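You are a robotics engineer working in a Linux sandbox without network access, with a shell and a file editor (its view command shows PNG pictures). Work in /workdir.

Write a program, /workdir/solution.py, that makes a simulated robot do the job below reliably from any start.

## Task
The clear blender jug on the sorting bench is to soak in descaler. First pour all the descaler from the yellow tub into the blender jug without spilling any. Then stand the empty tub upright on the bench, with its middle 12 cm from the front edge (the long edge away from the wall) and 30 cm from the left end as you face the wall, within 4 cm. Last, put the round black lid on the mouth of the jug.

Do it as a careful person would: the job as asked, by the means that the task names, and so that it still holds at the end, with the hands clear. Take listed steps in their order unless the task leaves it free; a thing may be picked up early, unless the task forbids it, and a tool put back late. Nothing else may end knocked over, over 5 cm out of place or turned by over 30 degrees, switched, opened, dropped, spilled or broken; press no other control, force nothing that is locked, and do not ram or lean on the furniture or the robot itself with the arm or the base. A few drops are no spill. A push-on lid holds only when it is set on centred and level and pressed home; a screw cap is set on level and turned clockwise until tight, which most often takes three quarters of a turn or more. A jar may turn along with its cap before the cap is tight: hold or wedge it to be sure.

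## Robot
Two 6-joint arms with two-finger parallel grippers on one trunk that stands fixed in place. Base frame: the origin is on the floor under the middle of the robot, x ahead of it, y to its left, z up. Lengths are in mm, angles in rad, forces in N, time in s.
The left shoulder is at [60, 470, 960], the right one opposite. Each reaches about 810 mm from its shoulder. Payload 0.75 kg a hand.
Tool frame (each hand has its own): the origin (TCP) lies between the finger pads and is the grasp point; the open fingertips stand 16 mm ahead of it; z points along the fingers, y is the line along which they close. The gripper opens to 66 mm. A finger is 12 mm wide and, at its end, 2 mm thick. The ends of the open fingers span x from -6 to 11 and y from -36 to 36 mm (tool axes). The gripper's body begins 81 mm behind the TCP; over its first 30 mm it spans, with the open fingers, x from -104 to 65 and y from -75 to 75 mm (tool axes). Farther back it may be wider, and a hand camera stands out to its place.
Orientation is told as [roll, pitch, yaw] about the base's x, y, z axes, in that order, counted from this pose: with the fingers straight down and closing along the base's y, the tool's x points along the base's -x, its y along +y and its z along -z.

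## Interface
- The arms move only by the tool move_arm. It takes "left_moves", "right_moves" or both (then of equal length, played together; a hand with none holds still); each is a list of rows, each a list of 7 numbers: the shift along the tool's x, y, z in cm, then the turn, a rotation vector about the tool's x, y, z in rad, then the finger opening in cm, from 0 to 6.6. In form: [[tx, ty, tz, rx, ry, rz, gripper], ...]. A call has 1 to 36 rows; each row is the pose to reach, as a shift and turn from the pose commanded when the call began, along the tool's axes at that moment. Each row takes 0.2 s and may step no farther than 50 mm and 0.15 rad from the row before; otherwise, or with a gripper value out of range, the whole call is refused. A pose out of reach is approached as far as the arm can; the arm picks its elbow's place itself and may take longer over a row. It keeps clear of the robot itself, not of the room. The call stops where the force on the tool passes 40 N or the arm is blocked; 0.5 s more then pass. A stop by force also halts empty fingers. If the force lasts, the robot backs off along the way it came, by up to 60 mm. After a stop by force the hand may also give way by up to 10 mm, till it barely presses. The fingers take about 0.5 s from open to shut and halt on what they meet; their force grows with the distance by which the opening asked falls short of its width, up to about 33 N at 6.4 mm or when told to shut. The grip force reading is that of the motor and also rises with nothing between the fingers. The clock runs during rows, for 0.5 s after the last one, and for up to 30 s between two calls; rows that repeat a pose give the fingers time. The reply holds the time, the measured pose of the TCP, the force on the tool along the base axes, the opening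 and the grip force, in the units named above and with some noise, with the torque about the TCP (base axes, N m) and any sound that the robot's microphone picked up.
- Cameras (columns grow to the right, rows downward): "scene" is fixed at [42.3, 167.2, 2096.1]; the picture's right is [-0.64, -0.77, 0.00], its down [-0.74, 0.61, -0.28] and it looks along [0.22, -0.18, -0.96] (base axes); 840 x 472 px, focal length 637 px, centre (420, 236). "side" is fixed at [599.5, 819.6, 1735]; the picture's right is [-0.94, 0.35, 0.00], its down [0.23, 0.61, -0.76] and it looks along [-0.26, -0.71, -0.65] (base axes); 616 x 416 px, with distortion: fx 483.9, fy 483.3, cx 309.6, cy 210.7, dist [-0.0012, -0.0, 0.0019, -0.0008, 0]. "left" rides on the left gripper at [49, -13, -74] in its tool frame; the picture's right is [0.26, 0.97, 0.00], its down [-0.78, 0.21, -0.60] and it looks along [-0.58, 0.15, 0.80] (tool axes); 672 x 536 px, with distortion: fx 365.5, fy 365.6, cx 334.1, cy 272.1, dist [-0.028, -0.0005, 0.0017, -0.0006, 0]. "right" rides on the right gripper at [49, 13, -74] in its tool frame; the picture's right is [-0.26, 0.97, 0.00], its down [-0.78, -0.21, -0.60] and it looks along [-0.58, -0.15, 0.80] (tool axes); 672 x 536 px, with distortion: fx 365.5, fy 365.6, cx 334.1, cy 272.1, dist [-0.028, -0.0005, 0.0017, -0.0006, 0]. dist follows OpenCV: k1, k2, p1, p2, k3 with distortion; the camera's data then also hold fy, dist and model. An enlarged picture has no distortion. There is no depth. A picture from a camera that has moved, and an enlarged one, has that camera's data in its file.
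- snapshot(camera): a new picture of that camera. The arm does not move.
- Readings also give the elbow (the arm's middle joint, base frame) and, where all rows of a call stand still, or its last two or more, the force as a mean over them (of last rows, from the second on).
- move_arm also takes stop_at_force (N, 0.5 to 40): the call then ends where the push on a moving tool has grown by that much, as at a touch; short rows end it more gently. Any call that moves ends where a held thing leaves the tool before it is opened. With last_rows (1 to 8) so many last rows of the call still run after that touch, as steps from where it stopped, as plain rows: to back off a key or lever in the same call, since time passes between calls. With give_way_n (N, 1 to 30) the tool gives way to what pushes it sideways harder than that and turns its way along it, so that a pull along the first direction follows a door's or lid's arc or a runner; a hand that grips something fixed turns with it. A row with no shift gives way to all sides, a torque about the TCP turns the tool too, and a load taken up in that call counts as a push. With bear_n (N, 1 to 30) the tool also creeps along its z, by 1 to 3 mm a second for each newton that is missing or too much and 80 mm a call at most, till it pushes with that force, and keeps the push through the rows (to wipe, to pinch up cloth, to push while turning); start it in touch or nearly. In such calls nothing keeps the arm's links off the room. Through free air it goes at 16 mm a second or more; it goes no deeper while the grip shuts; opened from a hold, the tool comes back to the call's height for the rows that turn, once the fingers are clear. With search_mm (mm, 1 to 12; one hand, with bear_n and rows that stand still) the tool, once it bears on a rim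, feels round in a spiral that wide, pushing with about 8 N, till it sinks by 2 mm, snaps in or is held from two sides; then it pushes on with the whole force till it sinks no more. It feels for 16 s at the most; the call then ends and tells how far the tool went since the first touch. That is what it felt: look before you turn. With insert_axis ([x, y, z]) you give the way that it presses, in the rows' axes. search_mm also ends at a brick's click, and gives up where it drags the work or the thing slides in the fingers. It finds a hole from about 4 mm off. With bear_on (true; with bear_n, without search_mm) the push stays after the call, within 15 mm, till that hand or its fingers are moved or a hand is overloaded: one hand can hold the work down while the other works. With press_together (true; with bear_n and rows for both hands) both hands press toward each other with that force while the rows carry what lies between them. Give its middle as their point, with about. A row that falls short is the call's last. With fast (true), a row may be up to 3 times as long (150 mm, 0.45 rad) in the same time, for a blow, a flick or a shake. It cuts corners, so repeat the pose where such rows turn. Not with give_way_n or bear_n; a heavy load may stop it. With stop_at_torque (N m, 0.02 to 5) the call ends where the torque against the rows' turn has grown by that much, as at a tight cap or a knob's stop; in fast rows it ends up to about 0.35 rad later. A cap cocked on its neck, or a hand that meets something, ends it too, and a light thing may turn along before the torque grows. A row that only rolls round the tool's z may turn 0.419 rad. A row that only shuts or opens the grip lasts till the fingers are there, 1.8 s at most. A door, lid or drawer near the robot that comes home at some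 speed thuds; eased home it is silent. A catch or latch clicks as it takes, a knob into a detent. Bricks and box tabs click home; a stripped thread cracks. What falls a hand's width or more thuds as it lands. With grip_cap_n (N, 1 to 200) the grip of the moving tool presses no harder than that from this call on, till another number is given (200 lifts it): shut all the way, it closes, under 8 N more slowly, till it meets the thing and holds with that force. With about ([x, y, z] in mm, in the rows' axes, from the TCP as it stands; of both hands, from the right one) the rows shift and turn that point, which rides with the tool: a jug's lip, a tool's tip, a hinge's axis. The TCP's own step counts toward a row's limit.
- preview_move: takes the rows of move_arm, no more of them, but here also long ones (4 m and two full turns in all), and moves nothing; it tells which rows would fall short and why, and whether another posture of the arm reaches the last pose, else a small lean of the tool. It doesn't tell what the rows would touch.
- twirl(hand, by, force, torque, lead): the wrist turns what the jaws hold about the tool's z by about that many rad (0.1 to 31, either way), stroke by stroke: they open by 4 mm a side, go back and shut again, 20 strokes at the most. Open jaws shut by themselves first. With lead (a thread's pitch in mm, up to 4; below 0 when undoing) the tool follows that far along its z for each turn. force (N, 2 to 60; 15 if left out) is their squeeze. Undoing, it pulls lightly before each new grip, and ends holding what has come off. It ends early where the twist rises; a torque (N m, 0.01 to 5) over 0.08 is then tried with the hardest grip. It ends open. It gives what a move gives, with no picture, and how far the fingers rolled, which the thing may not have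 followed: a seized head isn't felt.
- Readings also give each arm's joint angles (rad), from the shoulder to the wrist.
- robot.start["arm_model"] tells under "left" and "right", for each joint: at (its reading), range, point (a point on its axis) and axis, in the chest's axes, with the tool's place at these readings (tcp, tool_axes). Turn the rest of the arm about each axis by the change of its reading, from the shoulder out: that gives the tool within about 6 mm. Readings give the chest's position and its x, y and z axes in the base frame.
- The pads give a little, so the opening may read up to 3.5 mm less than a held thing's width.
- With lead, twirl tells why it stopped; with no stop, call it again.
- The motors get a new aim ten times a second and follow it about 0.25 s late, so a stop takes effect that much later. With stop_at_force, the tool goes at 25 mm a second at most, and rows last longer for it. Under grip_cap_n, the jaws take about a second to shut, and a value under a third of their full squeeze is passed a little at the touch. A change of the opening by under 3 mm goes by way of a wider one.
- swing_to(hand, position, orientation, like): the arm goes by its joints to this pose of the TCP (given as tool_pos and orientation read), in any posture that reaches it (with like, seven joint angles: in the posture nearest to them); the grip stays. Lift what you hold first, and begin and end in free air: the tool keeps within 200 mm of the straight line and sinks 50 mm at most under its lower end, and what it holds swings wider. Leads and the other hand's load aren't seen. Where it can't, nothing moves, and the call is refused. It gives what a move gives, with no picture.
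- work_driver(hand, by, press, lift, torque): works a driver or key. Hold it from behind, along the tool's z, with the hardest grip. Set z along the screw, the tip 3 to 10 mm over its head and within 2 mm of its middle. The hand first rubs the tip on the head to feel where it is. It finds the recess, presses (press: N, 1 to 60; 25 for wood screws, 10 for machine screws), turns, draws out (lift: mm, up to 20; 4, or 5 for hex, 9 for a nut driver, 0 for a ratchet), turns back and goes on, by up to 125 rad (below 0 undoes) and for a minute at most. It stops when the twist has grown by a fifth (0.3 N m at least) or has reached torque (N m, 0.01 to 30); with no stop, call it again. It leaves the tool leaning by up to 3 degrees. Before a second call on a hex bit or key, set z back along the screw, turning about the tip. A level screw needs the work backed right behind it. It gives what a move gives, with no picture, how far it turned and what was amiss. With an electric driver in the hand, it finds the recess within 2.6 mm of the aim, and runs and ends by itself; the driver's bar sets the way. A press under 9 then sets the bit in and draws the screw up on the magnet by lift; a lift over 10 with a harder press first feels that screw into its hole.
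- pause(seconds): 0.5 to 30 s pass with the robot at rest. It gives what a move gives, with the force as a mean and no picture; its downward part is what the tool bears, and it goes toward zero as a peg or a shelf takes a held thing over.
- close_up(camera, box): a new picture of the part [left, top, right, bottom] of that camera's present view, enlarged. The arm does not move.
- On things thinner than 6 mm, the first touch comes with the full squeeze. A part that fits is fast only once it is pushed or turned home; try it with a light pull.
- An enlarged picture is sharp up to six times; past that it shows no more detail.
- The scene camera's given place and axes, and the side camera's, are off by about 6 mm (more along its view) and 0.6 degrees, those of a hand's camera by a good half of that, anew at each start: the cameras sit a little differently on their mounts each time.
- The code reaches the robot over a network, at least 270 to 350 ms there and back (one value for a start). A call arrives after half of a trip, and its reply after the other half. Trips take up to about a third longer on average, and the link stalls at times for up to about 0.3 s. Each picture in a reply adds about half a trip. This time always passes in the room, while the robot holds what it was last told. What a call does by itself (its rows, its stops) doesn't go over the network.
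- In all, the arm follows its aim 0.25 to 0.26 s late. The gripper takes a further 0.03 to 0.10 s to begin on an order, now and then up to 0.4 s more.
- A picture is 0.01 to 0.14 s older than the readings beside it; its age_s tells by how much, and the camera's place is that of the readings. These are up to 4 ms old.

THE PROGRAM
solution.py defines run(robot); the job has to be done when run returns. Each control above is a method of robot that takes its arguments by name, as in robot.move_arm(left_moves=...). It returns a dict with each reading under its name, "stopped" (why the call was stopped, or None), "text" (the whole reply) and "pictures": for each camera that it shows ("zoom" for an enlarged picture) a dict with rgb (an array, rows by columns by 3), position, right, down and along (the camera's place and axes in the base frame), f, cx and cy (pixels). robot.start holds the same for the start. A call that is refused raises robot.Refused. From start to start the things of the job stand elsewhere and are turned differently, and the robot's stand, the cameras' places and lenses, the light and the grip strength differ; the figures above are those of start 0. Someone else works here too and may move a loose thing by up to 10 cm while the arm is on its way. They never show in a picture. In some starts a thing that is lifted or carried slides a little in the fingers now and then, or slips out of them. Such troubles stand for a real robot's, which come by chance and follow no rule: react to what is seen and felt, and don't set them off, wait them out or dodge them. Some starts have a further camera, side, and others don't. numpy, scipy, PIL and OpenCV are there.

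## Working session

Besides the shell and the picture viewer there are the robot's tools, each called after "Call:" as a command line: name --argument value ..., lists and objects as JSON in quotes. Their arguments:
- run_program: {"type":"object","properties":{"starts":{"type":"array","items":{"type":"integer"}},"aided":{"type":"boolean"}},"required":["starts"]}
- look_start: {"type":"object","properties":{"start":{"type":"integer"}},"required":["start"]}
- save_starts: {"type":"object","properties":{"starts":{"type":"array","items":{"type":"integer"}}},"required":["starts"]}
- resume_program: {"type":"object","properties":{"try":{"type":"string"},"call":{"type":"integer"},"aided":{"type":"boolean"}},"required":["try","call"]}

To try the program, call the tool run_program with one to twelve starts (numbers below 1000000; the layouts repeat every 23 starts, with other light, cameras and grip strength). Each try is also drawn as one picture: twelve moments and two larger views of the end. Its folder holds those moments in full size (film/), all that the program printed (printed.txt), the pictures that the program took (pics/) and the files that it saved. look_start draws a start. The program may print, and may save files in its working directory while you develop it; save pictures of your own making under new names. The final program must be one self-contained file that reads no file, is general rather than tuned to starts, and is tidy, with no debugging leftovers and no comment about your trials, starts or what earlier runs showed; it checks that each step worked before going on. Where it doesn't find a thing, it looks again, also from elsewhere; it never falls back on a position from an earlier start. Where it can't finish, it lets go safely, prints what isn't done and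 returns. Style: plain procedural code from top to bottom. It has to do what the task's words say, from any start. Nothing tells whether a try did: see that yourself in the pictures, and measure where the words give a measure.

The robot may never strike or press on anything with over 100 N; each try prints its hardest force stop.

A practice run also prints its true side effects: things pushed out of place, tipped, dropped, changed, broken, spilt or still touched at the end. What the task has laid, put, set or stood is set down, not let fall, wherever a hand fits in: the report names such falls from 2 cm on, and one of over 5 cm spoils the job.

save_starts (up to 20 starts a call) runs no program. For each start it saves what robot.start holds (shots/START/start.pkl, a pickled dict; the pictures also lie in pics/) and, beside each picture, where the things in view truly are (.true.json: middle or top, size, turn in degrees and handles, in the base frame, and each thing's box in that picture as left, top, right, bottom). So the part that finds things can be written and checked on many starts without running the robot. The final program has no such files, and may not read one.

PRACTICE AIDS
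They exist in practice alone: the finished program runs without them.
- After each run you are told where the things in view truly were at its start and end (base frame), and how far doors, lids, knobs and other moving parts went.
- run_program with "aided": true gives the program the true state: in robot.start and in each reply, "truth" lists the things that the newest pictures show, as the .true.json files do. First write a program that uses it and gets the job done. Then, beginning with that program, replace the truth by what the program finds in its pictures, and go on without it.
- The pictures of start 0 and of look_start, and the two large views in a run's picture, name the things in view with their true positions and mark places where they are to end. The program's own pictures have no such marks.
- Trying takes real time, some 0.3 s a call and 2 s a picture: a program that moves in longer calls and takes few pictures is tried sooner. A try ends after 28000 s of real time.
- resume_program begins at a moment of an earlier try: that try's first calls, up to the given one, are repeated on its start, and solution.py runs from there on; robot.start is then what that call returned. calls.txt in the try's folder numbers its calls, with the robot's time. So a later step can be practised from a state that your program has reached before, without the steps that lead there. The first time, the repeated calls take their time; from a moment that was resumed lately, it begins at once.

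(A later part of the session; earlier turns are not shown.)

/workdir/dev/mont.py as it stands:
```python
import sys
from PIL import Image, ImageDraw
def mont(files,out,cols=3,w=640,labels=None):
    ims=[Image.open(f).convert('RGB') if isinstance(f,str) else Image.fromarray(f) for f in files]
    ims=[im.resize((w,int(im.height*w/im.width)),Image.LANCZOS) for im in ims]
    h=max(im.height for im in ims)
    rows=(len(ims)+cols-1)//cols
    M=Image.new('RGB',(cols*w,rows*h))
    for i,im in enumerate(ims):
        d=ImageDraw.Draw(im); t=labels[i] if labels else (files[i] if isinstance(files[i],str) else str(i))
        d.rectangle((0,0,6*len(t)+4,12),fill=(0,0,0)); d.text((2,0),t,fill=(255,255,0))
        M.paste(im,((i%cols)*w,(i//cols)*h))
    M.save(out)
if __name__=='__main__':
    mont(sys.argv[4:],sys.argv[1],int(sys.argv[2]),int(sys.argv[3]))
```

```bash
cd /workdir; python3 dev/mont.py out/m1.png 3 560 runs/013_start3/fit008_tub.jpg runs/013_start3/fit013_tub.jpg runs/013_start3/fit018_tub.jpg runs/013_start3/fit025_tub.jpg runs/013_start3/fit026_tub.jpg runs/013_start3/fit027_rim.jpg runs/013_start2/fit008_tub.jpg runs/013_start2/fit011_tub.jpg runs/013_start2/fit014_tub.jpg; head -c 1500 runs/013_start3/calls.txt; ls runs/013_start3
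```

```text
1 0.2 s snapshot
2 1.0 s close_up
3 6.3 s close_up
4 7.4 s close_up
5 25.0 s move_arm
6 26.4 s move_arm
7 26.8 s close_up
8 27.8 s snapshot
9 30.7 s move_arm
10 32.2 s move_arm
11 32.6 s snapshot
12 34.6 s move_arm
13 34.9 s snapshot
14 37.2 s move_arm
15 37.6 s snapshot
16 39.4 s move_arm
17 41.4 s move_arm
18 41.8 s snapshot
19 44.1 s move_arm
20 46.3 s move_arm
21 46.7 s snapshot
22 47.6 s close_up
23 49.5 s move_arm
24 64.4 s move_arm
25 64.8 s snapshot
26 65.8 s close_up
27 66.6 s close_up
28 70.2 s move_arm
29 74.2 s move_arm
30 76.7 s move_arm
31 78.6 s move_arm
32 86.0 s move_arm
33 88.5 s move_arm
34 90.8 s move_arm
35 97.5 s move_arm
36 100.0 s move_arm
37 102.0 s move_arm
38 107.0 s move_arm
39 108.9 s move_arm
40 115.7 s move_arm
41 117.7 s move_arm
42 119.2 s move_arm
43 120.6 s move_arm
44 125.3 s move_arm
45 127.2 s move_arm
46 135.6 s move_arm
47 140.3 s move_arm
48 140.7 s snapshot
49 143.4 s move_arm
50 144.9 s move_arm
51 146.0 s move_arm
52 147.1 s move_arm
53 148.1 s move_arm
54 149.2 s move_arm
55 150.3 s move_arm
56 151.3 s move_arm
57 152.4 s move_arm
58 153.5 s move_arm
59 154.6 s move_arm
60 155.6 s move_arm
61 155.9 s snapshot
62 158.0 s move_arm
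63 159.4 s move_arm
64 160.9 s move_arm
65 162.4 s move_arm
66 163.9 s move_arm
67 167.3 s move_arm
68 173.4 s move_arm
69 174.9 s move_arm
calls.txt
film
film.png
fit002_tub.jpg
fit003_cone.jpg
fit003_rim.jpg
fit004_lid.jpg
fit007_tub.jpg
fit008_tub.jpg
fit011_tub.jpg
fit013_tub.jpg
fit015_tub.jpg
fit018_tub.jpg
fit021_tub.jpg
fit022_tub.jpg
fit025_tub.jpg
fit026_tub.jpg
fit027_cone.jpg
fit027_rim.jpg
fit048_tub.jpg
log.txt
pics
printed.txt
solution.py
```

View /workdir/out/m1.png

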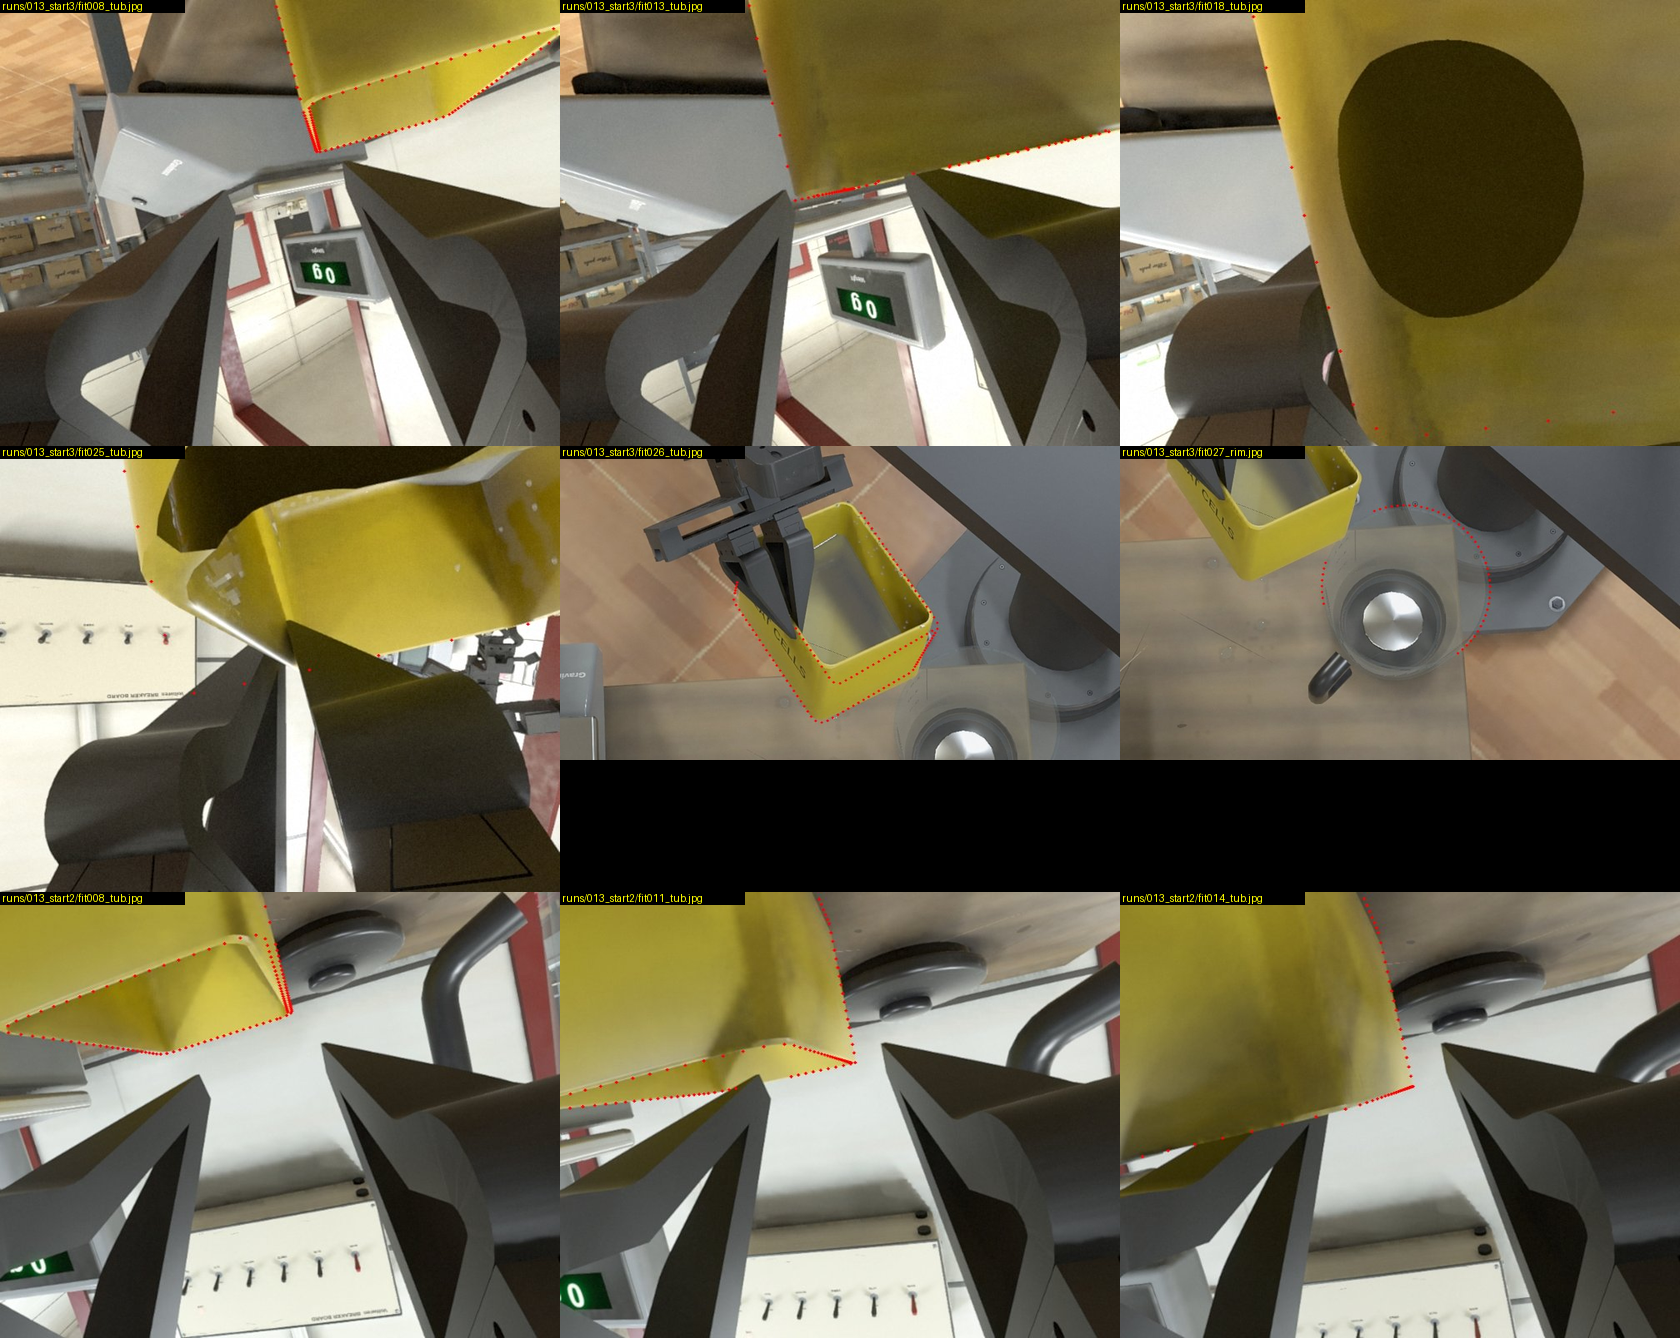

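```bash
cd /workdir; grep -v '^   #' runs/013_start1/log.txt | head -64 | cut -c1-190
```

```text
== pour_descaler #0
== go_home #0
 fit #2 tub scene q 0.76 n 323 d [-3.   2.3  0. ] [-0.   0.   1.9] at [ 320.7 -177.6  900. ] tilt 0.0 TRUE [ 336. -175.  900.] yaw 11.0 tilt 0
 fit #3 cone scene q 1.00 n 71 d [-4.1 -4.9  0. ] [-0. -0. -0.] at [348.8  57.1 963. ] tilt 0.0 TRUE [363.2  59.4 963. ] yaw -158.0 tilt 0
 fit #3 rim scene q 1.00 n 122 d [ 2.7  0.1 -0. ] [-0. -0. -0.] at [351.5  57.2 963. ] tilt 0.0 TRUE [363.2  59.4 963. ] yaw -158.0 tilt 0
 fit #4 lid scene q 0.91 n 229 d [ 5.8 -0.2 -0. ] [0. 0. 0.] at [617.4 -18.6 879.5] tilt 0.0 TRUE [631. -14. 879.] yaw -91.0 tilt 0
survey bench [ 462.  -221.9  860. ] yaw -1 
survey scale [ 380.9 -394.5  860. ] yaw -1 
survey tub [ 320.7 -177.6  860. ] yaw 10 TRUE [ 336. -175.  900.] yaw 11.0 tilt 0
survey jug [351.5  57.2 860. ] yaw -156 TRUE [363.2  59.4 963. ] yaw -158.0 tilt 0
survey lid [617.4 -18.6 860. ] yaw 0 TRUE [631. -14. 879.] yaw -91.0 tilt 0
choose tub 90 (0.78, 'right', array([-4. , 48.6, 65. ]), 'lean 49', 'dn', array([ 250.7,   51.5, 1101.5]))
== pick_up #4
 fit #7 tub scene q 0.81 n 198 d [0.3 0.1 0. ] [-0.  0. -0.] at [ 320.9 -177.6  900. ] tilt 0.0 TRUE [ 336. -175.  900.] yaw 11.0 tilt 0
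 fit #8 tub hand q 0.56 n 251 d [12.4 -4.  -1.2] [-0.7  2.6 -2.3] at [ 333.1 -181.6  898.8] tilt 2.7 TRUE [ 336. -175.  900.] yaw 11.0 tilt 0
 fit #11 tub hand q 0.91 n 185 d [ 7.1 -2.9 -0.8] [ 0.8 -0.7  0.8] at [ 340.2 -184.6  898. ] tilt 1.9 TRUE [ 336. -175.  900.] yaw 11.0 tilt 0
 fit #14 tub hand q 0.91 n 162 d [2.8 0.6 1.2] [-0.  -0.3 -0. ] at [ 343.  -184.   899.2] tilt 1.6 TRUE [ 336. -175.  900.] yaw 11.0 tilt 0
 fit #17 tub hand q 0.38 n 115 d [ 0.2 -0.1  0.9] [-0.2  0.3  0.2] at [ 343.2 -184.1  900.1] tilt 1.9 TRUE [ 336. -175.  900.] yaw 11.0 tilt 0
 fit #21 tub hand q 0.58 n 59 d [0.2 1.  1.2] [-0.2 -0.   0.4] at [ 343.2 -183.   900.4] tilt 1.6 TRUE [ 336. -174.  900.] yaw 11.0 tilt 0
 fit #24 tub hand q 0.88 n 58 d [0.4 0.6 1.4] [-0.3  0.4  0.1] at [ 16.8 -48.7  19.5] tilt 130.3 TRUE [ 337. -174.  930.] yaw 11.0 tilt 1
check_hold: held tub [ 344.1 -181.9  929.1] tilt 0.7 TRUE [ 337. -174.  930.] yaw 11.0 tilt 1 bias [ 0.  -1.6 -0.1] shift [0. 0. 0.]
 fit #25 tub scene q 1.00 n 90 d [-21.9   5.6  -0.8] [ 0.5 -0.8  1.2] at [ 322.2 -176.3  928.2] tilt 0.5 TRUE [ 337. -173.  930.] yaw 11.0 tilt 1
align_scene: held tub [ 344.1 -181.9  929.1] tilt 0.7 TRUE [ 337. -173.  930.] yaw 11.0 tilt 1 bias [ 0.  -1.6 -0.1] shift [21.9 -5.6  0. ]
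== aim_tub #25
== carry #25
 fit #29 tub hand q 0.81 n 59 d [ 0.1  0.1 -0.5] [-0.1 -0.2 -0. ] at [ 16.9 -48.6  19. ] tilt 130.5 TRUE [ 224.   38. 1152.] yaw 48.0 tilt 14
check_hold: held tub [ 230.7   37.1 1152.7] tilt 14.3 TRUE [ 224.   38. 1152.] yaw 48.0 tilt 14 bias [ 0.  -1.6 -0.1] shift [21.9 -5.6  0. ]
 fit #30 tub scene q 0.92 n 130 d [ 4.3 -5.5 -0.6] [-0.2 -1.2 -1. ] at [ 235.    31.7 1152.1] tilt 13.1 TRUE [ 224.   38. 1152.] yaw 48.0 tilt 14
align_scene: held tub [ 230.7   37.1 1152.7] tilt 14.3 TRUE [ 224.   38. 1152.] yaw 48.0 tilt 14 bias [ 0.  -1.6 -0.1] shift [17.6 -0.1  0. ]
== jug_has_stayed #30
 fit #31 cone scene q 1.00 n 44 d [-2.4  0.1  0. ] [-0.  0. -0.] at [366.7  57.2 963. ] tilt 0.0 TRUE [363.2  59.4 963. ] yaw -158.0 tilt 0
 fit #31 rim scene q 0.99 n 118 d [ 2.5 -0.1 -0. ] [-0. -0. -0.] at [369.2  57.1 963. ] tilt 0.0 TRUE [363.2  59.4 963. ] yaw -158.0 tilt 0
== tip #32
 fit #34 tub hand q 0.93 n 59 d [0.1 0.  0.2] [-0.2  0.2 -0. ] at [ 16.9 -48.6  19.3] tilt 130.3 TRUE [ 288.   42. 1154.] yaw 51.0 tilt 34
check_hold: held tub [ 293.5   42.1 1156.1] tilt 35.0 TRUE [ 288.   42. 1154.] yaw 51.0 tilt 34 bias [ 0.  -1.6 -0.1] shift [17.6 -0.1  0. ]
 fit #35 tub scene q 0.82 n 110 d [ 2.5 -1.8  0. ] [-0.5 -2.5 -1.2] at [ 296.    40.3 1156.1] tilt 32.5 TRUE [ 288.   42. 1154.] yaw 51.0 tilt 34
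align_scene: held tub [ 293.5   42.1 1156.1] tilt 35.0 TRUE [ 288.   42. 1154.] yaw 51.0 tilt 34 bias [ 0.  -1.6 -0.1] shift [15.2  1.7  0. ]
== jug_has_stayed #35
== tip #36
== tip #40
 fit #42 tub hand q 0.97 n 58 d [-0.3 -0.  -0.4] [ 0.1 -0.7 -0. ] at [ 16.6 -48.6  18.9] tilt 131.0 TRUE [ 267.   55. 1132.] yaw 47.0 tilt 13
check_hold: held tub [ 273.5   54.5 1132.2] tilt 14.6 TRUE [ 267.   55. 1132.] yaw 47.0 tilt 13 bias [ 0.  -1.6 -0.1] shift [15.2  1.7  0. ]
== stand_tub #42
== put_down #42
== carry #42
 fit #46 tub hand q 0.81 n 59 d [-0.5 -0.3 -0.2] [ 0.3 -0.8  0. ] at [ 16.1 -48.9  18.7] tilt 131.8 TRUE [ 345. -142.  943.] yaw 21.0 tilt 2
check_hold: held tub [ 353.9 -149.2  944.3] tilt 2.7 TRUE [ 345. -142.  943.] yaw 21.0 tilt 2 bias [ 0.  -1.6 -0.1] shift [15.2  1.7  0. ]
== lower #47
lowered True: held tub [ 349.1 -148.   901.2] tilt 0.6 TRUE [ 339. -141.  900.] yaw 22.0 tilt 0 bias [ 0.  -1.6 -0.1] shift [15.2  1.7  0. ]
== let_go #57
== go_home #63
 fit #67 tub scene q 0.77 n 323 d [-2.8  1.7 -0. ] [-0.  0.  1.] at [ 339.8 -141.4  900. ] tilt 0.0 TRUE [ 340. -141.  900.] yaw 22.0 tilt 0
survey bench [ 477.1 -220.2  860. ] yaw -1 
survey scale [ 396.1 -392.8  860. ] yaw -1 
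survey tub [ 339.8 -141.4  860. ] yaw 21 TRUE [ 340. -141.  900.] yaw 22.0 tilt 0
survey jug [366.7  58.9 860. ] yaw -156 TRUE [363.2  59.4 963. ] yaw -158.0 tilt 0
survey lid [632.5 -16.9 860. ] yaw 0 TRUE [631. -14. 879.] yaw -91.0 tilt 0
== cover_jug #67
== go_home #67
 fit #69 cone scene q 1.00 n 71 d [-3.4 -5.   0. ] [-0. -0. -0.] at [364.7  58.8 963. ] tilt 0.0 TRUE [363.2  59.4 963. ] yaw -158.0 tilt 0
 fit #69 rim scene q 0.98 n 122 d [ 2.   0.1 -0. ] [ 0. -0. -0.] at [366.7  58.9 963. ] tilt 0.0 TRUE [363.2  59.4 963. ] yaw -158.0 tilt 0
 fit #70 lid scene q 0.93 n 229 d [ 5.8 -0.2 -0. ] [0. 0. 0.] at [632.5 -17.  879.5] tilt 0.0 TRUE [631. -14. 879.] yaw -91.0 tilt 0
survey bench [ 477.1 -220.2  860. ] yaw -1 
survey scale [ 396.1 -392.8  860. ] yaw -1 
```

```bash
cd /workdir; grep -v '^   #.*[0-9] $' runs/013_start6/log.txt | grep -v '^==\|survey' | cut -c1-170 | head -120
```

```text
 fit #2 tub scene q 0.75 n 322 d [-3.2  2.2 -0. ] [0.  0.  0.8] at [ 376.9 -104.1  900. ] tilt 0.0 TRUE [ 389. -109.  900.] yaw 105.0 tilt 0
 fit #3 cone scene q 1.00 n 71 d [-3.2 -2.7  0. ] [ 0. -0.  0.] at [362.8  63.3 963. ] tilt 0.0 TRUE [376.   58.1 963. ] yaw 178.0 tilt 0
 fit #3 rim scene q 0.97 n 116 d [2.2 0.1 0. ] [-0. -0. -0.] at [365.   63.4 963. ] tilt 0.0 TRUE [376.   58.1 963. ] yaw 178.0 tilt 0
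 fit #4 lid scene q 0.95 n 229 d [4.3 1.  0. ] [-0. -0.  0.] at [670.3 -89.  879.5] tilt 0.0 TRUE [681. -94. 879.] yaw -27.0 tilt 0
choose tub 80 (0.25, 'right', array([63.6,  0. , 65. ]), 'lean 49', 'dn', array([ 277.3,  117. , 1103.7]))
choose tub 6 (0.84, 'right', array([ 0. , 48.6, 65. ]), 'lean 0', 'dn', array([352., -84., 890.]))
 fit #7 tub hand q 0.81 n 90 d [9.1 0.3 2.7] [-0.3 -0.2  0.2] at [ 386.  -103.8  902.7] tilt 0.3 TRUE [ 389. -109.  900.] yaw 105.0 tilt 0
 fit #9 tub hand q 0.82 n 89 d [ 0.4 -0.5  0.1] [0.  0.1 0. ] at [ 386.3 -104.4  902.9] tilt 0.2 TRUE [ 389. -109.  900.] yaw 105.0 tilt 0
 fit #11 tub hand q 1.00 n 51 d [0.5 0.1 0.1] [-0.  -0.1  0.1] at [ 386.9 -104.2  903. ] tilt 0.3 TRUE [ 389. -109.  900.] yaw 105.0 tilt 0
 fit #13 tub hand q 1.00 n 54 d [ 0.4 -0.1  0.5] [-0.1 -0.1  0.1] at [ 387.3 -104.4  903.5] tilt 0.4 TRUE [ 389. -109.  900.] yaw 105.0 tilt 0
 fit #16 tub hand q 0.68 n 19 d [-0.1  0.1  0. ] [0.  0.  0.1] at [ 387.2 -104.3  903.5] tilt 0.4 TRUE [ 389. -109.  900.] yaw 105.0 tilt 0
 fit #20 tub hand q 0.79 n 19 d [ 0.1 -0.1 -0.5] [-0.   0.1 -0. ] at [ 0.6 47.8 21.9] tilt 179.7 TRUE [ 389. -108.  933.] yaw 105.0 tilt 0
check_hold: held tub [ 386.9 -103.5  935.8] tilt 0.2 TRUE [ 389. -108.  933.] yaw 105.0 tilt 0 bias [ 0.2  0.3 -0. ] shift [0. 0. 0.]
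 fit #21 tub scene q 0.84 n 100 d [-10.3   0.3  -0.5] [ 0.6 -0.2 -0.1] at [ 376.6 -103.2  935.2] tilt 0.8 TRUE [ 389. -108.  933.] yaw 105.0 tilt 0
align_scene: held tub [ 386.9 -103.5  935.8] tilt 0.2 TRUE [ 389. -108.  933.] yaw 105.0 tilt 0 bias [ 0.2  0.3 -0. ] shift [10.3 -0.3  0. ]
 fit #25 tub hand q 1.00 n 20 d [-0.1  0.5  2.2] [-0.  0. -0.] at [ 0.5 48.4 24.1] tilt 179.7 TRUE [354. -85. 938.] yaw 160.0 tilt 1
check_hold: held tub [347.5 -84.5 940.6] tilt 1.0 TRUE [354. -85. 938.] yaw 160.0 tilt 1 bias [ 0.2  0.3 -0. ] shift [10.3 -0.3  0. ]
lowered True: held tub [354.5 -82.7 902.2] tilt 0.7 TRUE [360. -83. 900.] yaw 160.0 tilt 0 bias [ 0.2  0.3 -0. ] shift [10.3 -0.3  0. ]
 fit #46 tub scene q 0.76 n 323 d [-3.2  0.1 -0. ] [ 0.   0.  -0.3] at [358.2 -78.6 900. ] tilt 0.0 TRUE [360. -83. 900.] yaw 160.0 tilt 0
 fit #47 cone scene q 1.00 n 71 d [-3.2 -2.6  0. ] [ 0. -0.  0.] at [373.1  63.  963. ] tilt 0.0 TRUE [376.   58.1 963. ] yaw 178.0 tilt 0
 fit #47 rim scene q 0.98 n 116 d [ 2.2 -0.   0. ] [-0. -0. -0.] at [375.3  63.  963. ] tilt 0.0 TRUE [376.   58.1 963. ] yaw 178.0 tilt 0
 fit #48 lid scene q 0.93 n 229 d [4.3 1.  0. ] [-0. -0.  0.] at [680.6 -89.3 879.5] tilt 0.0 TRUE [681. -94. 879.] yaw -27.0 tilt 0
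choose tub 78 (0.96, 'right', array([ 0. , 48.6, 65. ]), 'lean 60', 'dn', array([ 420.7,  -27.1, 1101.5]))
 fit #51 tub scene q 0.78 n 275 d [ 0.  -0.1  0. ] [ 0.   0.  -0.1] at [358.2 -78.6 900. ] tilt 0.0 TRUE [360. -83. 900.] yaw 160.0 tilt 0
 fit #52 tub hand q 0.98 n 154 d [-3.  -6.8 -4.9] [-0.6  0.3 -0.1] at [355.2 -85.3 895.1] tilt 0.7 TRUE [360. -83. 900.] yaw 160.0 tilt 0
 fit #54 tub hand q 0.78 n 149 d [ 0.8  0.7 -0.1] [ 0.   0.2 -0.1] at [355.9 -84.7 895. ] tilt 0.8 TRUE [360. -83. 900.] yaw 160.0 tilt 0
 fit #56 tub hand q 0.62 n 32 d [0.2 0.1 0.9] [ 0.2 -0.1  0. ] at [356.1 -84.6 895.9] tilt 0.6 TRUE [360. -83. 900.] yaw 160.0 tilt 0
   #59 right n3 t144.0 [ 334.1 -121.7  938.9] miss [-1.   6.7 13.6] 3.2 F [-1.5 -4.6  0. ] w 39.6 0.1 stopped in row 3 (right hand): the force on the tool passed its limi
PRINT Trouble: the right arm stopped: stopped in row 3 (right hand): the force on the tool passed its limit at 44 N (the readings are from after the stop); the commanded 
 fit #66 tub scene q 0.76 n 323 d [-3.2  0.2 -0. ] [0.  0.  0.3] at [367.1 -77.2 900. ] tilt 0.0 TRUE [369. -82. 900.] yaw 160.0 tilt 0
 fit #67 cone scene q 1.00 n 71 d [-3.2 -2.6  0. ] [ 0. -0.  0.] at [373.1  63.1 963. ] tilt 0.0 TRUE [376.   58.1 963. ] yaw 178.0 tilt 0
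 fit #67 rim scene q 0.96 n 116 d [2.2 0.1 0. ] [-0. -0. -0.] at [375.3  63.1 963. ] tilt 0.0 TRUE [376.   58.1 963. ] yaw 178.0 tilt 0
 fit #68 lid scene q 0.93 n 229 d [4.3 1.  0. ] [-0. -0.  0.] at [680.6 -89.3 879.5] tilt 0.0 TRUE [681. -94. 879.] yaw -27.0 tilt 0
choose tub 78 (0.95, 'right', array([ 0. , 48.6, 65. ]), 'lean 60', 'dn', array([ 420.7,  -27. , 1101.5]))
 fit #71 tub scene q 0.78 n 274 d [ 0. -0.  0.] [ 0.   0.  -0.1] at [367.1 -77.2 900. ] tilt 0.0 TRUE [369. -82. 900.] yaw 160.0 tilt 0
 fit #72 tub hand q 0.97 n 151 d [-3.1 -6.9 -4.8] [-0.6  0.3 -0.1] at [364.  -84.1 895.2] tilt 0.7 TRUE [369. -82. 900.] yaw 160.0 tilt 0
 fit #74 tub hand q 0.79 n 148 d [ 1.   0.8 -0.2] [-0.   0.2 -0. ] at [365.  -83.3 895. ] tilt 0.8 TRUE [369. -82. 900.] yaw 160.0 tilt 0
 fit #76 tub hand q 0.66 n 32 d [0.3 0.2 0.8] [ 0.4 -0.2  0. ] at [365.3 -83.1 895.9] tilt 0.4 TRUE [369. -82. 900.] yaw 160.0 tilt 0
   #79 right n3 t190.0 [ 344.5 -120.8  938.7] miss [-0.2  6.5 13.7] 3.2 F [-0.6 -5.8 -0.2] w 39.6 0.1 stopped in row 3 (right hand): the force on the tool passed its limi
PRINT Trouble: the right arm stopped: stopped in row 3 (right hand): the force on the tool passed its limit at 41 N (the readings are from after the stop); the commanded 
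 fit #86 tub scene q 0.76 n 323 d [-3.2  0.1 -0. ] [0.  0.  0.2] at [377.  -76.7 900. ] tilt 0.0 TRUE [379. -81. 900.] yaw 160.0 tilt 0
 fit #87 cone scene q 1.00 n 71 d [-3.2 -2.6  0. ] [ 0. -0.  0.] at [373.1  63.1 963. ] tilt 0.0 TRUE [376.   58.1 963. ] yaw 178.0 tilt 0
 fit #87 rim scene q 0.98 n 116 d [ 2.2 -0.1  0. ] [-0. -0. -0.] at [375.3  63.  963. ] tilt 0.0 TRUE [376.   58.1 963. ] yaw 178.0 tilt 0
 fit #88 lid scene q 0.94 n 229 d [4.3 1.  0. ] [-0. -0.  0.] at [680.6 -89.3 879.5] tilt 0.0 TRUE [681. -94. 879.] yaw -27.0 tilt 0
choose tub 78 (0.85, 'right', array([ 0. , 48.6, 65. ]), 'lean 60', 'dn', array([ 420.7,  -27.1, 1101.5]))
 fit #91 tub scene q 0.79 n 270 d [ 0. -0.  0.] [ 0.  0. -0.] at [377.  -76.7 900. ] tilt 0.0 TRUE [379. -81. 900.] yaw 160.0 tilt 0
 fit #92 tub hand q 0.97 n 152 d [-3.  -7.  -4.8] [-0.6  0.3 -0.1] at [373.9 -83.6 895.2] tilt 0.7 TRUE [379. -81. 900.] yaw 160.0 tilt 0
 fit #95 tub hand q 0.77 n 145 d [ 1.1  0.7 -0.3] [0.1 0.2 0. ] at [375.  -82.9 894.9] tilt 0.7 TRUE [379. -81. 900.] yaw 160.0 tilt 0
 fit #97 tub hand q 0.62 n 32 d [0.1 0.  0.9] [ 0.3 -0.1  0. ] at [375.2 -82.9 895.8] tilt 0.4 TRUE [379. -81. 900.] yaw 160.0 tilt 0
   #100 right n3 t238.1 [ 354.5 -120.8  939. ] miss [-0.1  6.2 14. ] 2.9 F [-1.2 -5.2 -0.7] w 39.6 0.0 stopped in row 3 (right hand): the force on the tool passed its lim
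PRINT Trouble: the right arm stopped: stopped in row 3 (right hand): the force on the tool passed its limit at 42 N (the readings are from after the stop); the commanded 
 fit #107 tub scene q 0.76 n 323 d [-3.2  0.  -0. ] [0.  0.  0.4] at [387.2 -76.4 900. ] tilt 0.0 TRUE [389. -81. 900.] yaw 161.0 tilt 0
 fit #108 cone scene q 1.00 n 71 d [-3.2 -2.6  0. ] [ 0. -0.  0.] at [373.1  63.1 963. ] tilt 0.0 TRUE [376.   58.1 963. ] yaw 178.0 tilt 0
 fit #108 rim scene q 0.97 n 116 d [ 2.2 -0.   0. ] [-0. -0. -0.] at [375.3  63.1 963. ] tilt 0.0 TRUE [376.   58.1 963. ] yaw 178.0 tilt 0
 fit #109 lid scene q 0.92 n 229 d [4.3 1.  0. ] [-0. -0.  0.] at [680.6 -89.3 879.5] tilt 0.0 TRUE [681. -94. 879.] yaw -27.0 tilt 0
choose tub 78 (0.75, 'right', array([ 0. , 48.6, 65. ]), 'lean 60', 'dn', array([ 420.7,  -27.1, 1101.5]))
 fit #112 tub scene q 0.79 n 268 d [0. 0. 0.] [ 0.  0. -0.] at [387.3 -76.4 900. ] tilt 0.0 TRUE [389. -81. 900.] yaw 161.0 tilt 0
 fit #113 tub hand q 0.97 n 151 d [-3.5 -7.  -4.9] [-0.9  0.4 -0.1] at [383.7 -83.4 895.1] tilt 0.9 TRUE [389. -81. 900.] yaw 161.0 tilt 0
 fit #116 tub hand q 0.75 n 144 d [0.7 0.9 0.2] [0.2 0.2 0.4] at [384.4 -82.5 895.2] tilt 0.8 TRUE [389. -81. 900.] yaw 161.0 tilt 0
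 fit #118 tub hand q 0.56 n 32 d [0.3 0.4 0.3] [ 0.1 -0.   0. ] at [384.7 -82.1 895.5] tilt 0.7 TRUE [389. -81. 900.] yaw 161.0 tilt 0
   #121 right n3 t286.6 [ 364.3 -120.4  939. ] miss [-0.2  5.8 13.9] 3.0 F [-0.3 -5.  -0.5] w 39.6 0.1 stopped in row 3 (right hand): the force on the tool passed its lim
PRINT Trouble: the right arm stopped: stopped in row 3 (right hand): the force on the tool passed its limit at 41 N (the readings are from after the stop); the commanded 
 fit #129 tub scene q 0.76 n 323 d [-3.   0.6 -0. ] [0.  0.  0.3] at [396.8 -75.5 900. ] tilt 0.0 TRUE [399. -80. 900.] yaw 160.0 tilt 0
 fit #130 cone scene q 1.00 n 71 d [-3.2 -2.6  0. ] [ 0. -0.  0.] at [373.1  63.  963. ] tilt 0.0 TRUE [376.   58.1 963. ] yaw 178.0 tilt 0
 fit #130 rim scene q 0.96 n 116 d [2.2 0.  0. ] [-0. -0. -0.] at [375.3  63.1 963. ] tilt 0.0 TRUE [376.   58.1 963. ] yaw 178.0 tilt 0
 fit #131 lid scene q 0.93 n 229 d [4.3 1.  0. ] [-0. -0.  0.] at [680.6 -89.3 879.5] tilt 0.0 TRUE [681. -94. 879.] yaw -27.0 tilt 0
choose tub 78 (0.65, 'right', array([63.6,  0. , 65. ]), 'lean 42', 'dn', array([ 281.1,  105.2, 1104.2]))
 fit #134 tub scene q 0.87 n 220 d [ 0.  0. -0.] [ 0.   0.  -0.1] at [396.8 -75.4 900. ] tilt 0.0 TRUE [399. -80. 900.] yaw 160.0 tilt 0
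 fit #135 tub hand q 0.63 n 186 d [ -5.9 -15.   -2.3] [-2.6 -1.5 -3.9] at [390.9 -90.5 897.7] tilt 3.1 TRUE [399. -80. 900.] yaw 160.0 tilt 0
 fit #137 tub hand q 0.40 n 173 d [ 1.9  4.4 -0.8] [-0.3  0.6 -0.2] at [392.9 -86.1 896.9] tilt 3.1 TRUE [399. -80. 900.] yaw 160.0 tilt 0
PRINT Trouble: the right camera does not show the tub where it should be.
 fit #145 tub scene q 0.76 n 323 d [-3.1  0.5 -0. ] [0.  0.  0.3] at [396.8 -75.5 900. ] tilt 0.0 TRUE [399. -80. 900.] yaw 160.0 tilt 0
 fit #146 cone scene q 1.00 n 71 d [-3.2 -2.6  0. ] [ 0. -0.  0.] at [373.1  63.1 963. ] tilt 0.0 TRUE [376.   58.1 963. ] yaw 178.0 tilt 0
 fit #146 rim scene q 0.98 n 116 d [ 2.2 -0.   0. ] [-0. -0. -0.] at [375.3  63.  963. ] tilt 0.0 TRUE [376.   58.1 963. ] yaw 178.0 tilt 0
 fit #147 lid scene q 0.93 n 229 d [4.3 1.  0. ] [-0. -0.  0.] at [680.6 -89.3 879.5] tilt 0.0 TRUE [681. -94. 879.] yaw -27.0 tilt 0
choose tub 78 (0.65, 'right', array([63.6,  0. , 65. ]), 'lean 42', 'dn', array([ 281.1,  105.2, 1104.2]))
 fit #150 tub scene q 0.87 n 220 d [-0.  0. -0.] [ 0.  0. -0.] at [396.8 -75.4 900. ] tilt 0.0 TRUE [399. -80. 900.] yaw 160.0 tilt 0
 fit #151 tub hand q 0.64 n 204 d [ 3.2 -2.5 -6.3] [-8.1  2.7 -0.1] at [400.  -77.9 893.7] tilt 8.6 TRUE [399. -80. 900.] yaw 160.0 tilt 0
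 fit #154 tub hand q 0.57 n 168 d [0.6 0.7 2.9] [-0.4  0.2 -0.2] at [400.6 -77.2 896.7] tilt 9.0 TRUE [399. -80. 900.] yaw 160.0 tilt 0
 fit #156 tub hand q 0.62 n 138 d [-0.1 -1.9 -2.4] [ 1.6 -0.1  0.3] at [400.5 -79.  894.2] tilt 7.5 TRUE [399. -80. 900.] yaw 160.0 tilt 0
 fit #159 tub hand q 0.49 n 132 d [0.5 0.8 1.3] [ 0.2 -0.  -0. ] at [401.1 -78.3 895.5] tilt 7.3 TRUE [399. -80. 900.] yaw 160.0 tilt 0
 fit #162 tub hand q 0.39 n 83 d [0.3 0.8 0.2] [ 0.2 -0.4 -0.1] at [400.8 -78.3 894.4] tilt 7.2 TRUE [399. -80. 900.] yaw 160.0 tilt 0
 fit #165 tub hand q 0.33 n 83 d [0.3 0.3 0.4] [-0.1 -0.2  0.2] at [ 14.8 -63.6  19.9] tilt 138.3 TRUE [398. -81. 928.] yaw 160.0 tilt 2
 fit #165 tub hand q 0.36 n 86 d [ 2.3 -0.   3.6] [-0.2 -7.1 -0.2] at [ 16.9 -63.9  23.2] tilt 145.1 TRUE [398. -81. 928.] yaw 160.0 tilt 2
PRINT NO HOLD FIT
check_hold: held tub [401.1 -77.2 923.8] tilt 0.4 TRUE [398. -81. 928.] yaw 160.0 tilt 2 bias [ 0.1 -7.5 -0.2] shift [10.3 -0.3  0. ]
 fit #166 tub scene q 0.99 n 81 d [-3.  -0.2  0.3] [-0.5  0.4 -0.2] at [398.1 -77.4 924. ] tilt 1.0 TRUE [398. -81. 929.] yaw 160.0 tilt 2
align_scene: held tub [401.1 -77.2 923.8] tilt 0.4 TRUE [398. -81. 929.] yaw 160.0 tilt 2 bias [ 0.1 -7.5 -0.2] shift [13.3 -0.1  0. ]
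 fit #170 tub hand q 0.39 n 83 d [0.3 0.3 0.5] [-0.1 -0.4  0.2] at [ 14.8 -63.5  20.1] tilt 138.4 TRUE [ 249.  121. 1155.] yaw -161.0 tilt 16
 fit #170 tub hand q 0.36 n 86 d [-0.5  0.2  3.5] [-0.1 -3.5  0.1] at [ 14.  -63.6  23.1] tilt 141.6 TRUE [ 249.  121. 1155.] yaw -161.0 tilt 16
PRINT NO HOLD FIT
check_hold: held tub [ 249.   124.9 1153.8] tilt 15.1 TRUE [ 249.  121. 1155.] yaw -161.0 tilt 16 bias [ 0.1 -7.5 -0.2] shift [13.3 -0.1  0. ]
 fit #171 tub scene q 0.85 n 181 d [1.5 3.3 2. ] [-2.8 -0.1  0.2] at [ 250.5  128.1 1155.8] tilt 13.0 TRUE [ 249.  121. 1155.] yaw -161.0 tilt 16
align_scene: held tub [ 249.   124.9 1153.8] tilt 15.1 TRUE [ 249.  121. 1155.] yaw -161.0 tilt 16 bias [ 0.1 -7.5 -0.2] shift [11.8 -3.4  0. ]
 fit #172 cone scene q 0.98 n 52 d [-2.1 -0.  -0. ] [ 0. -0.  0.] at [374.7  59.9 963. ] tilt 0.0 TRUE [376.   58.1 963. ] yaw 178.0 tilt 0
 fit #172 rim scene q 0.96 n 96 d [ 2.2 -0.2  0. ] [0. 0. 0.] at [376.9  59.7 963. ] tilt 0.0 TRUE [376.   58.1 963. ] yaw 178.0 tilt 0
 fit #176 tub hand q 0.33 n 83 d [1.  0.3 0.5] [ 0.  -0.3  0.3] at [ 15.5 -63.5  20.1] tilt 138.3 TRUE [ 305.   84. 1155.] yaw -161.0 tilt 36
 fit #176 tub hand q 0.28 n 86 d [4.  0.1 1.8] [ 0.1 -2.1  0.1] at [ 18.5 -63.7  21.4] tilt 140.2 TRUE [ 305.   84. 1155.] yaw -161.0 tilt 36
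PRINT NO HOLD FIT
check_hold: held tub [ 304.3   89.8 1155.9] tilt 34.9 TRUE [ 305.   84. 1155.] yaw -161.0 tilt 36 bias [ 0.1 -7.5 -0.2] shift [11.8 -3.4  0. ]
 fit #177 tub scene q 0.64 n 207 d [ 1.8 -5.1 -0.1] [-0.5 -1.   0. ] at [ 306.2   84.7 1155.8] tilt 33.8 TRUE [ 305.   84. 1155.] yaw -161.0 tilt 36
align_scene: held tub [ 304.3   89.8 1155.9] tilt 34.9 TRUE [ 305.   84. 1155.] yaw -161.0 tilt 36 bias [ 0.1 -7.5 -0.2] shift [9.9 1.7 0. ]
 fit #188 tub hand q 0.40 n 83 d [0.6 0.3 1. ] [-0.1 -0.8  0.2] at [ 15.1 -63.5  20.5] tilt 138.8 TRUE [ 293.   96. 1142.] yaw -162.0 tilt 16
 fit #188 tub hand q 0.37 n 85 d [0.4 0.2 3.8] [-0.1 -4.2  0.1] at [ 15.  -63.6  23.4] tilt 142.2 TRUE [ 293.   96. 1142.] yaw -162.0 tilt 16
PRINT NO HOLD FIT
check_hold: held tub [ 293.   100.4 1139.9] tilt 15.2 TRUE [ 293.   96. 1142.] yaw -162.0 tilt 16 bias [ 0.1 -7.5 -0.2] shift [9.9 1.7 0. ]
 fit #192 tub hand q 0.34 n 82 d [-0.   0.1  0.1] [ 0.  -0.4  0.1] at [ 14.5 -63.7  19.7] tilt 138.4 TRUE [387. -98. 943.] yaw 170.0 tilt 2
 fit #192 tub hand q 0.42 n 77 d [-0.4 -0.1  3.7] [-0.2 -9.4 -0.2] at [ 14.1 -63.9  23.2] tilt 147.5 TRUE [387. -98. 943.] yaw 170.0 tilt 2
PRINT NO HOLD FIT
check_hold: held tub [388.4 -93.1 938.3] tilt 0.6 TRUE [387. -98. 943.] yaw 170.0 tilt 2 bias [ 0.1 -7.5 -0.2] shift [9.9 1.7 0. ]
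lowered True: held tub [393.5 -91.2 895.1] tilt 0.6 TRUE [391. -96. 900.] yaw 170.0 tilt 0 bias [ 0.1 -7.5 -0.2] shift [9.9 1.7 0. ]
 fit #216 tub scene q 0.87 n 278 d [-3.3  1.4 -0. ] [ 0.   0.  -2.5] at [389.1 -90.1 900. ] tilt 0.0 TRUE [391. -97. 900.] yaw 170.0 tilt 0
 fit #218 cone scene q 0.96 n 71 d [-2.6 -6.2  0. ] [ 0. -0.  0.] at [373.3  65.4 963. ] tilt 0.0 TRUE [376.   58.1 963. ] yaw 178.0 tilt 0
 fit #218 rim scene q 1.00 n 116 d [ 1.6 -0.5  0. ] [-0. -0. -0.] at [374.9  64.9 963. ] tilt 0.0 TRUE [376.   58.1 963. ] yaw 178.0 tilt 0
 fit #219 lid scene q 0.93 n 229 d [4.3 1.1 0. ] [-0. -0.  0.] at [680.2 -87.3 879.5] tilt 0.0 TRUE [681. -94. 879.] yaw -27.0 tilt 0
choose lid 32 (0.76, 'right', array([-6.8, -0. , 47.2]), 'lean 55', 'dn', array([ 374.9,   64.9, 1083. ]))
 fit #222 lid scene q 0.97 n 106 d [ 0.1 -0.   0. ] [-0. -0.  0.] at [680.4 -87.3 879.5] tilt 0.0 TRUE [681. -94. 879.] yaw -27.0 tilt 0
 fit #223 lid hand q 0.32 n 168 d [ 12.1 -17.8   0.1] [-1.4  4.4  0. ] at [ 692.3 -105.1  879.6] tilt 4.6 TRUE [681. -94. 879.] yaw -27.0 tilt 0
PRINT Trouble: the right camera does not show the lid where it should be.
 fit #227 cone scene q 0.93 n 71 d [-2.6 -6.2  0. ] [ 0. -0.  0.] at [373.3  65.5 963. ] tilt 0.0 TRUE [376.   58.1 963. ] yaw 178.0 tilt 0
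```

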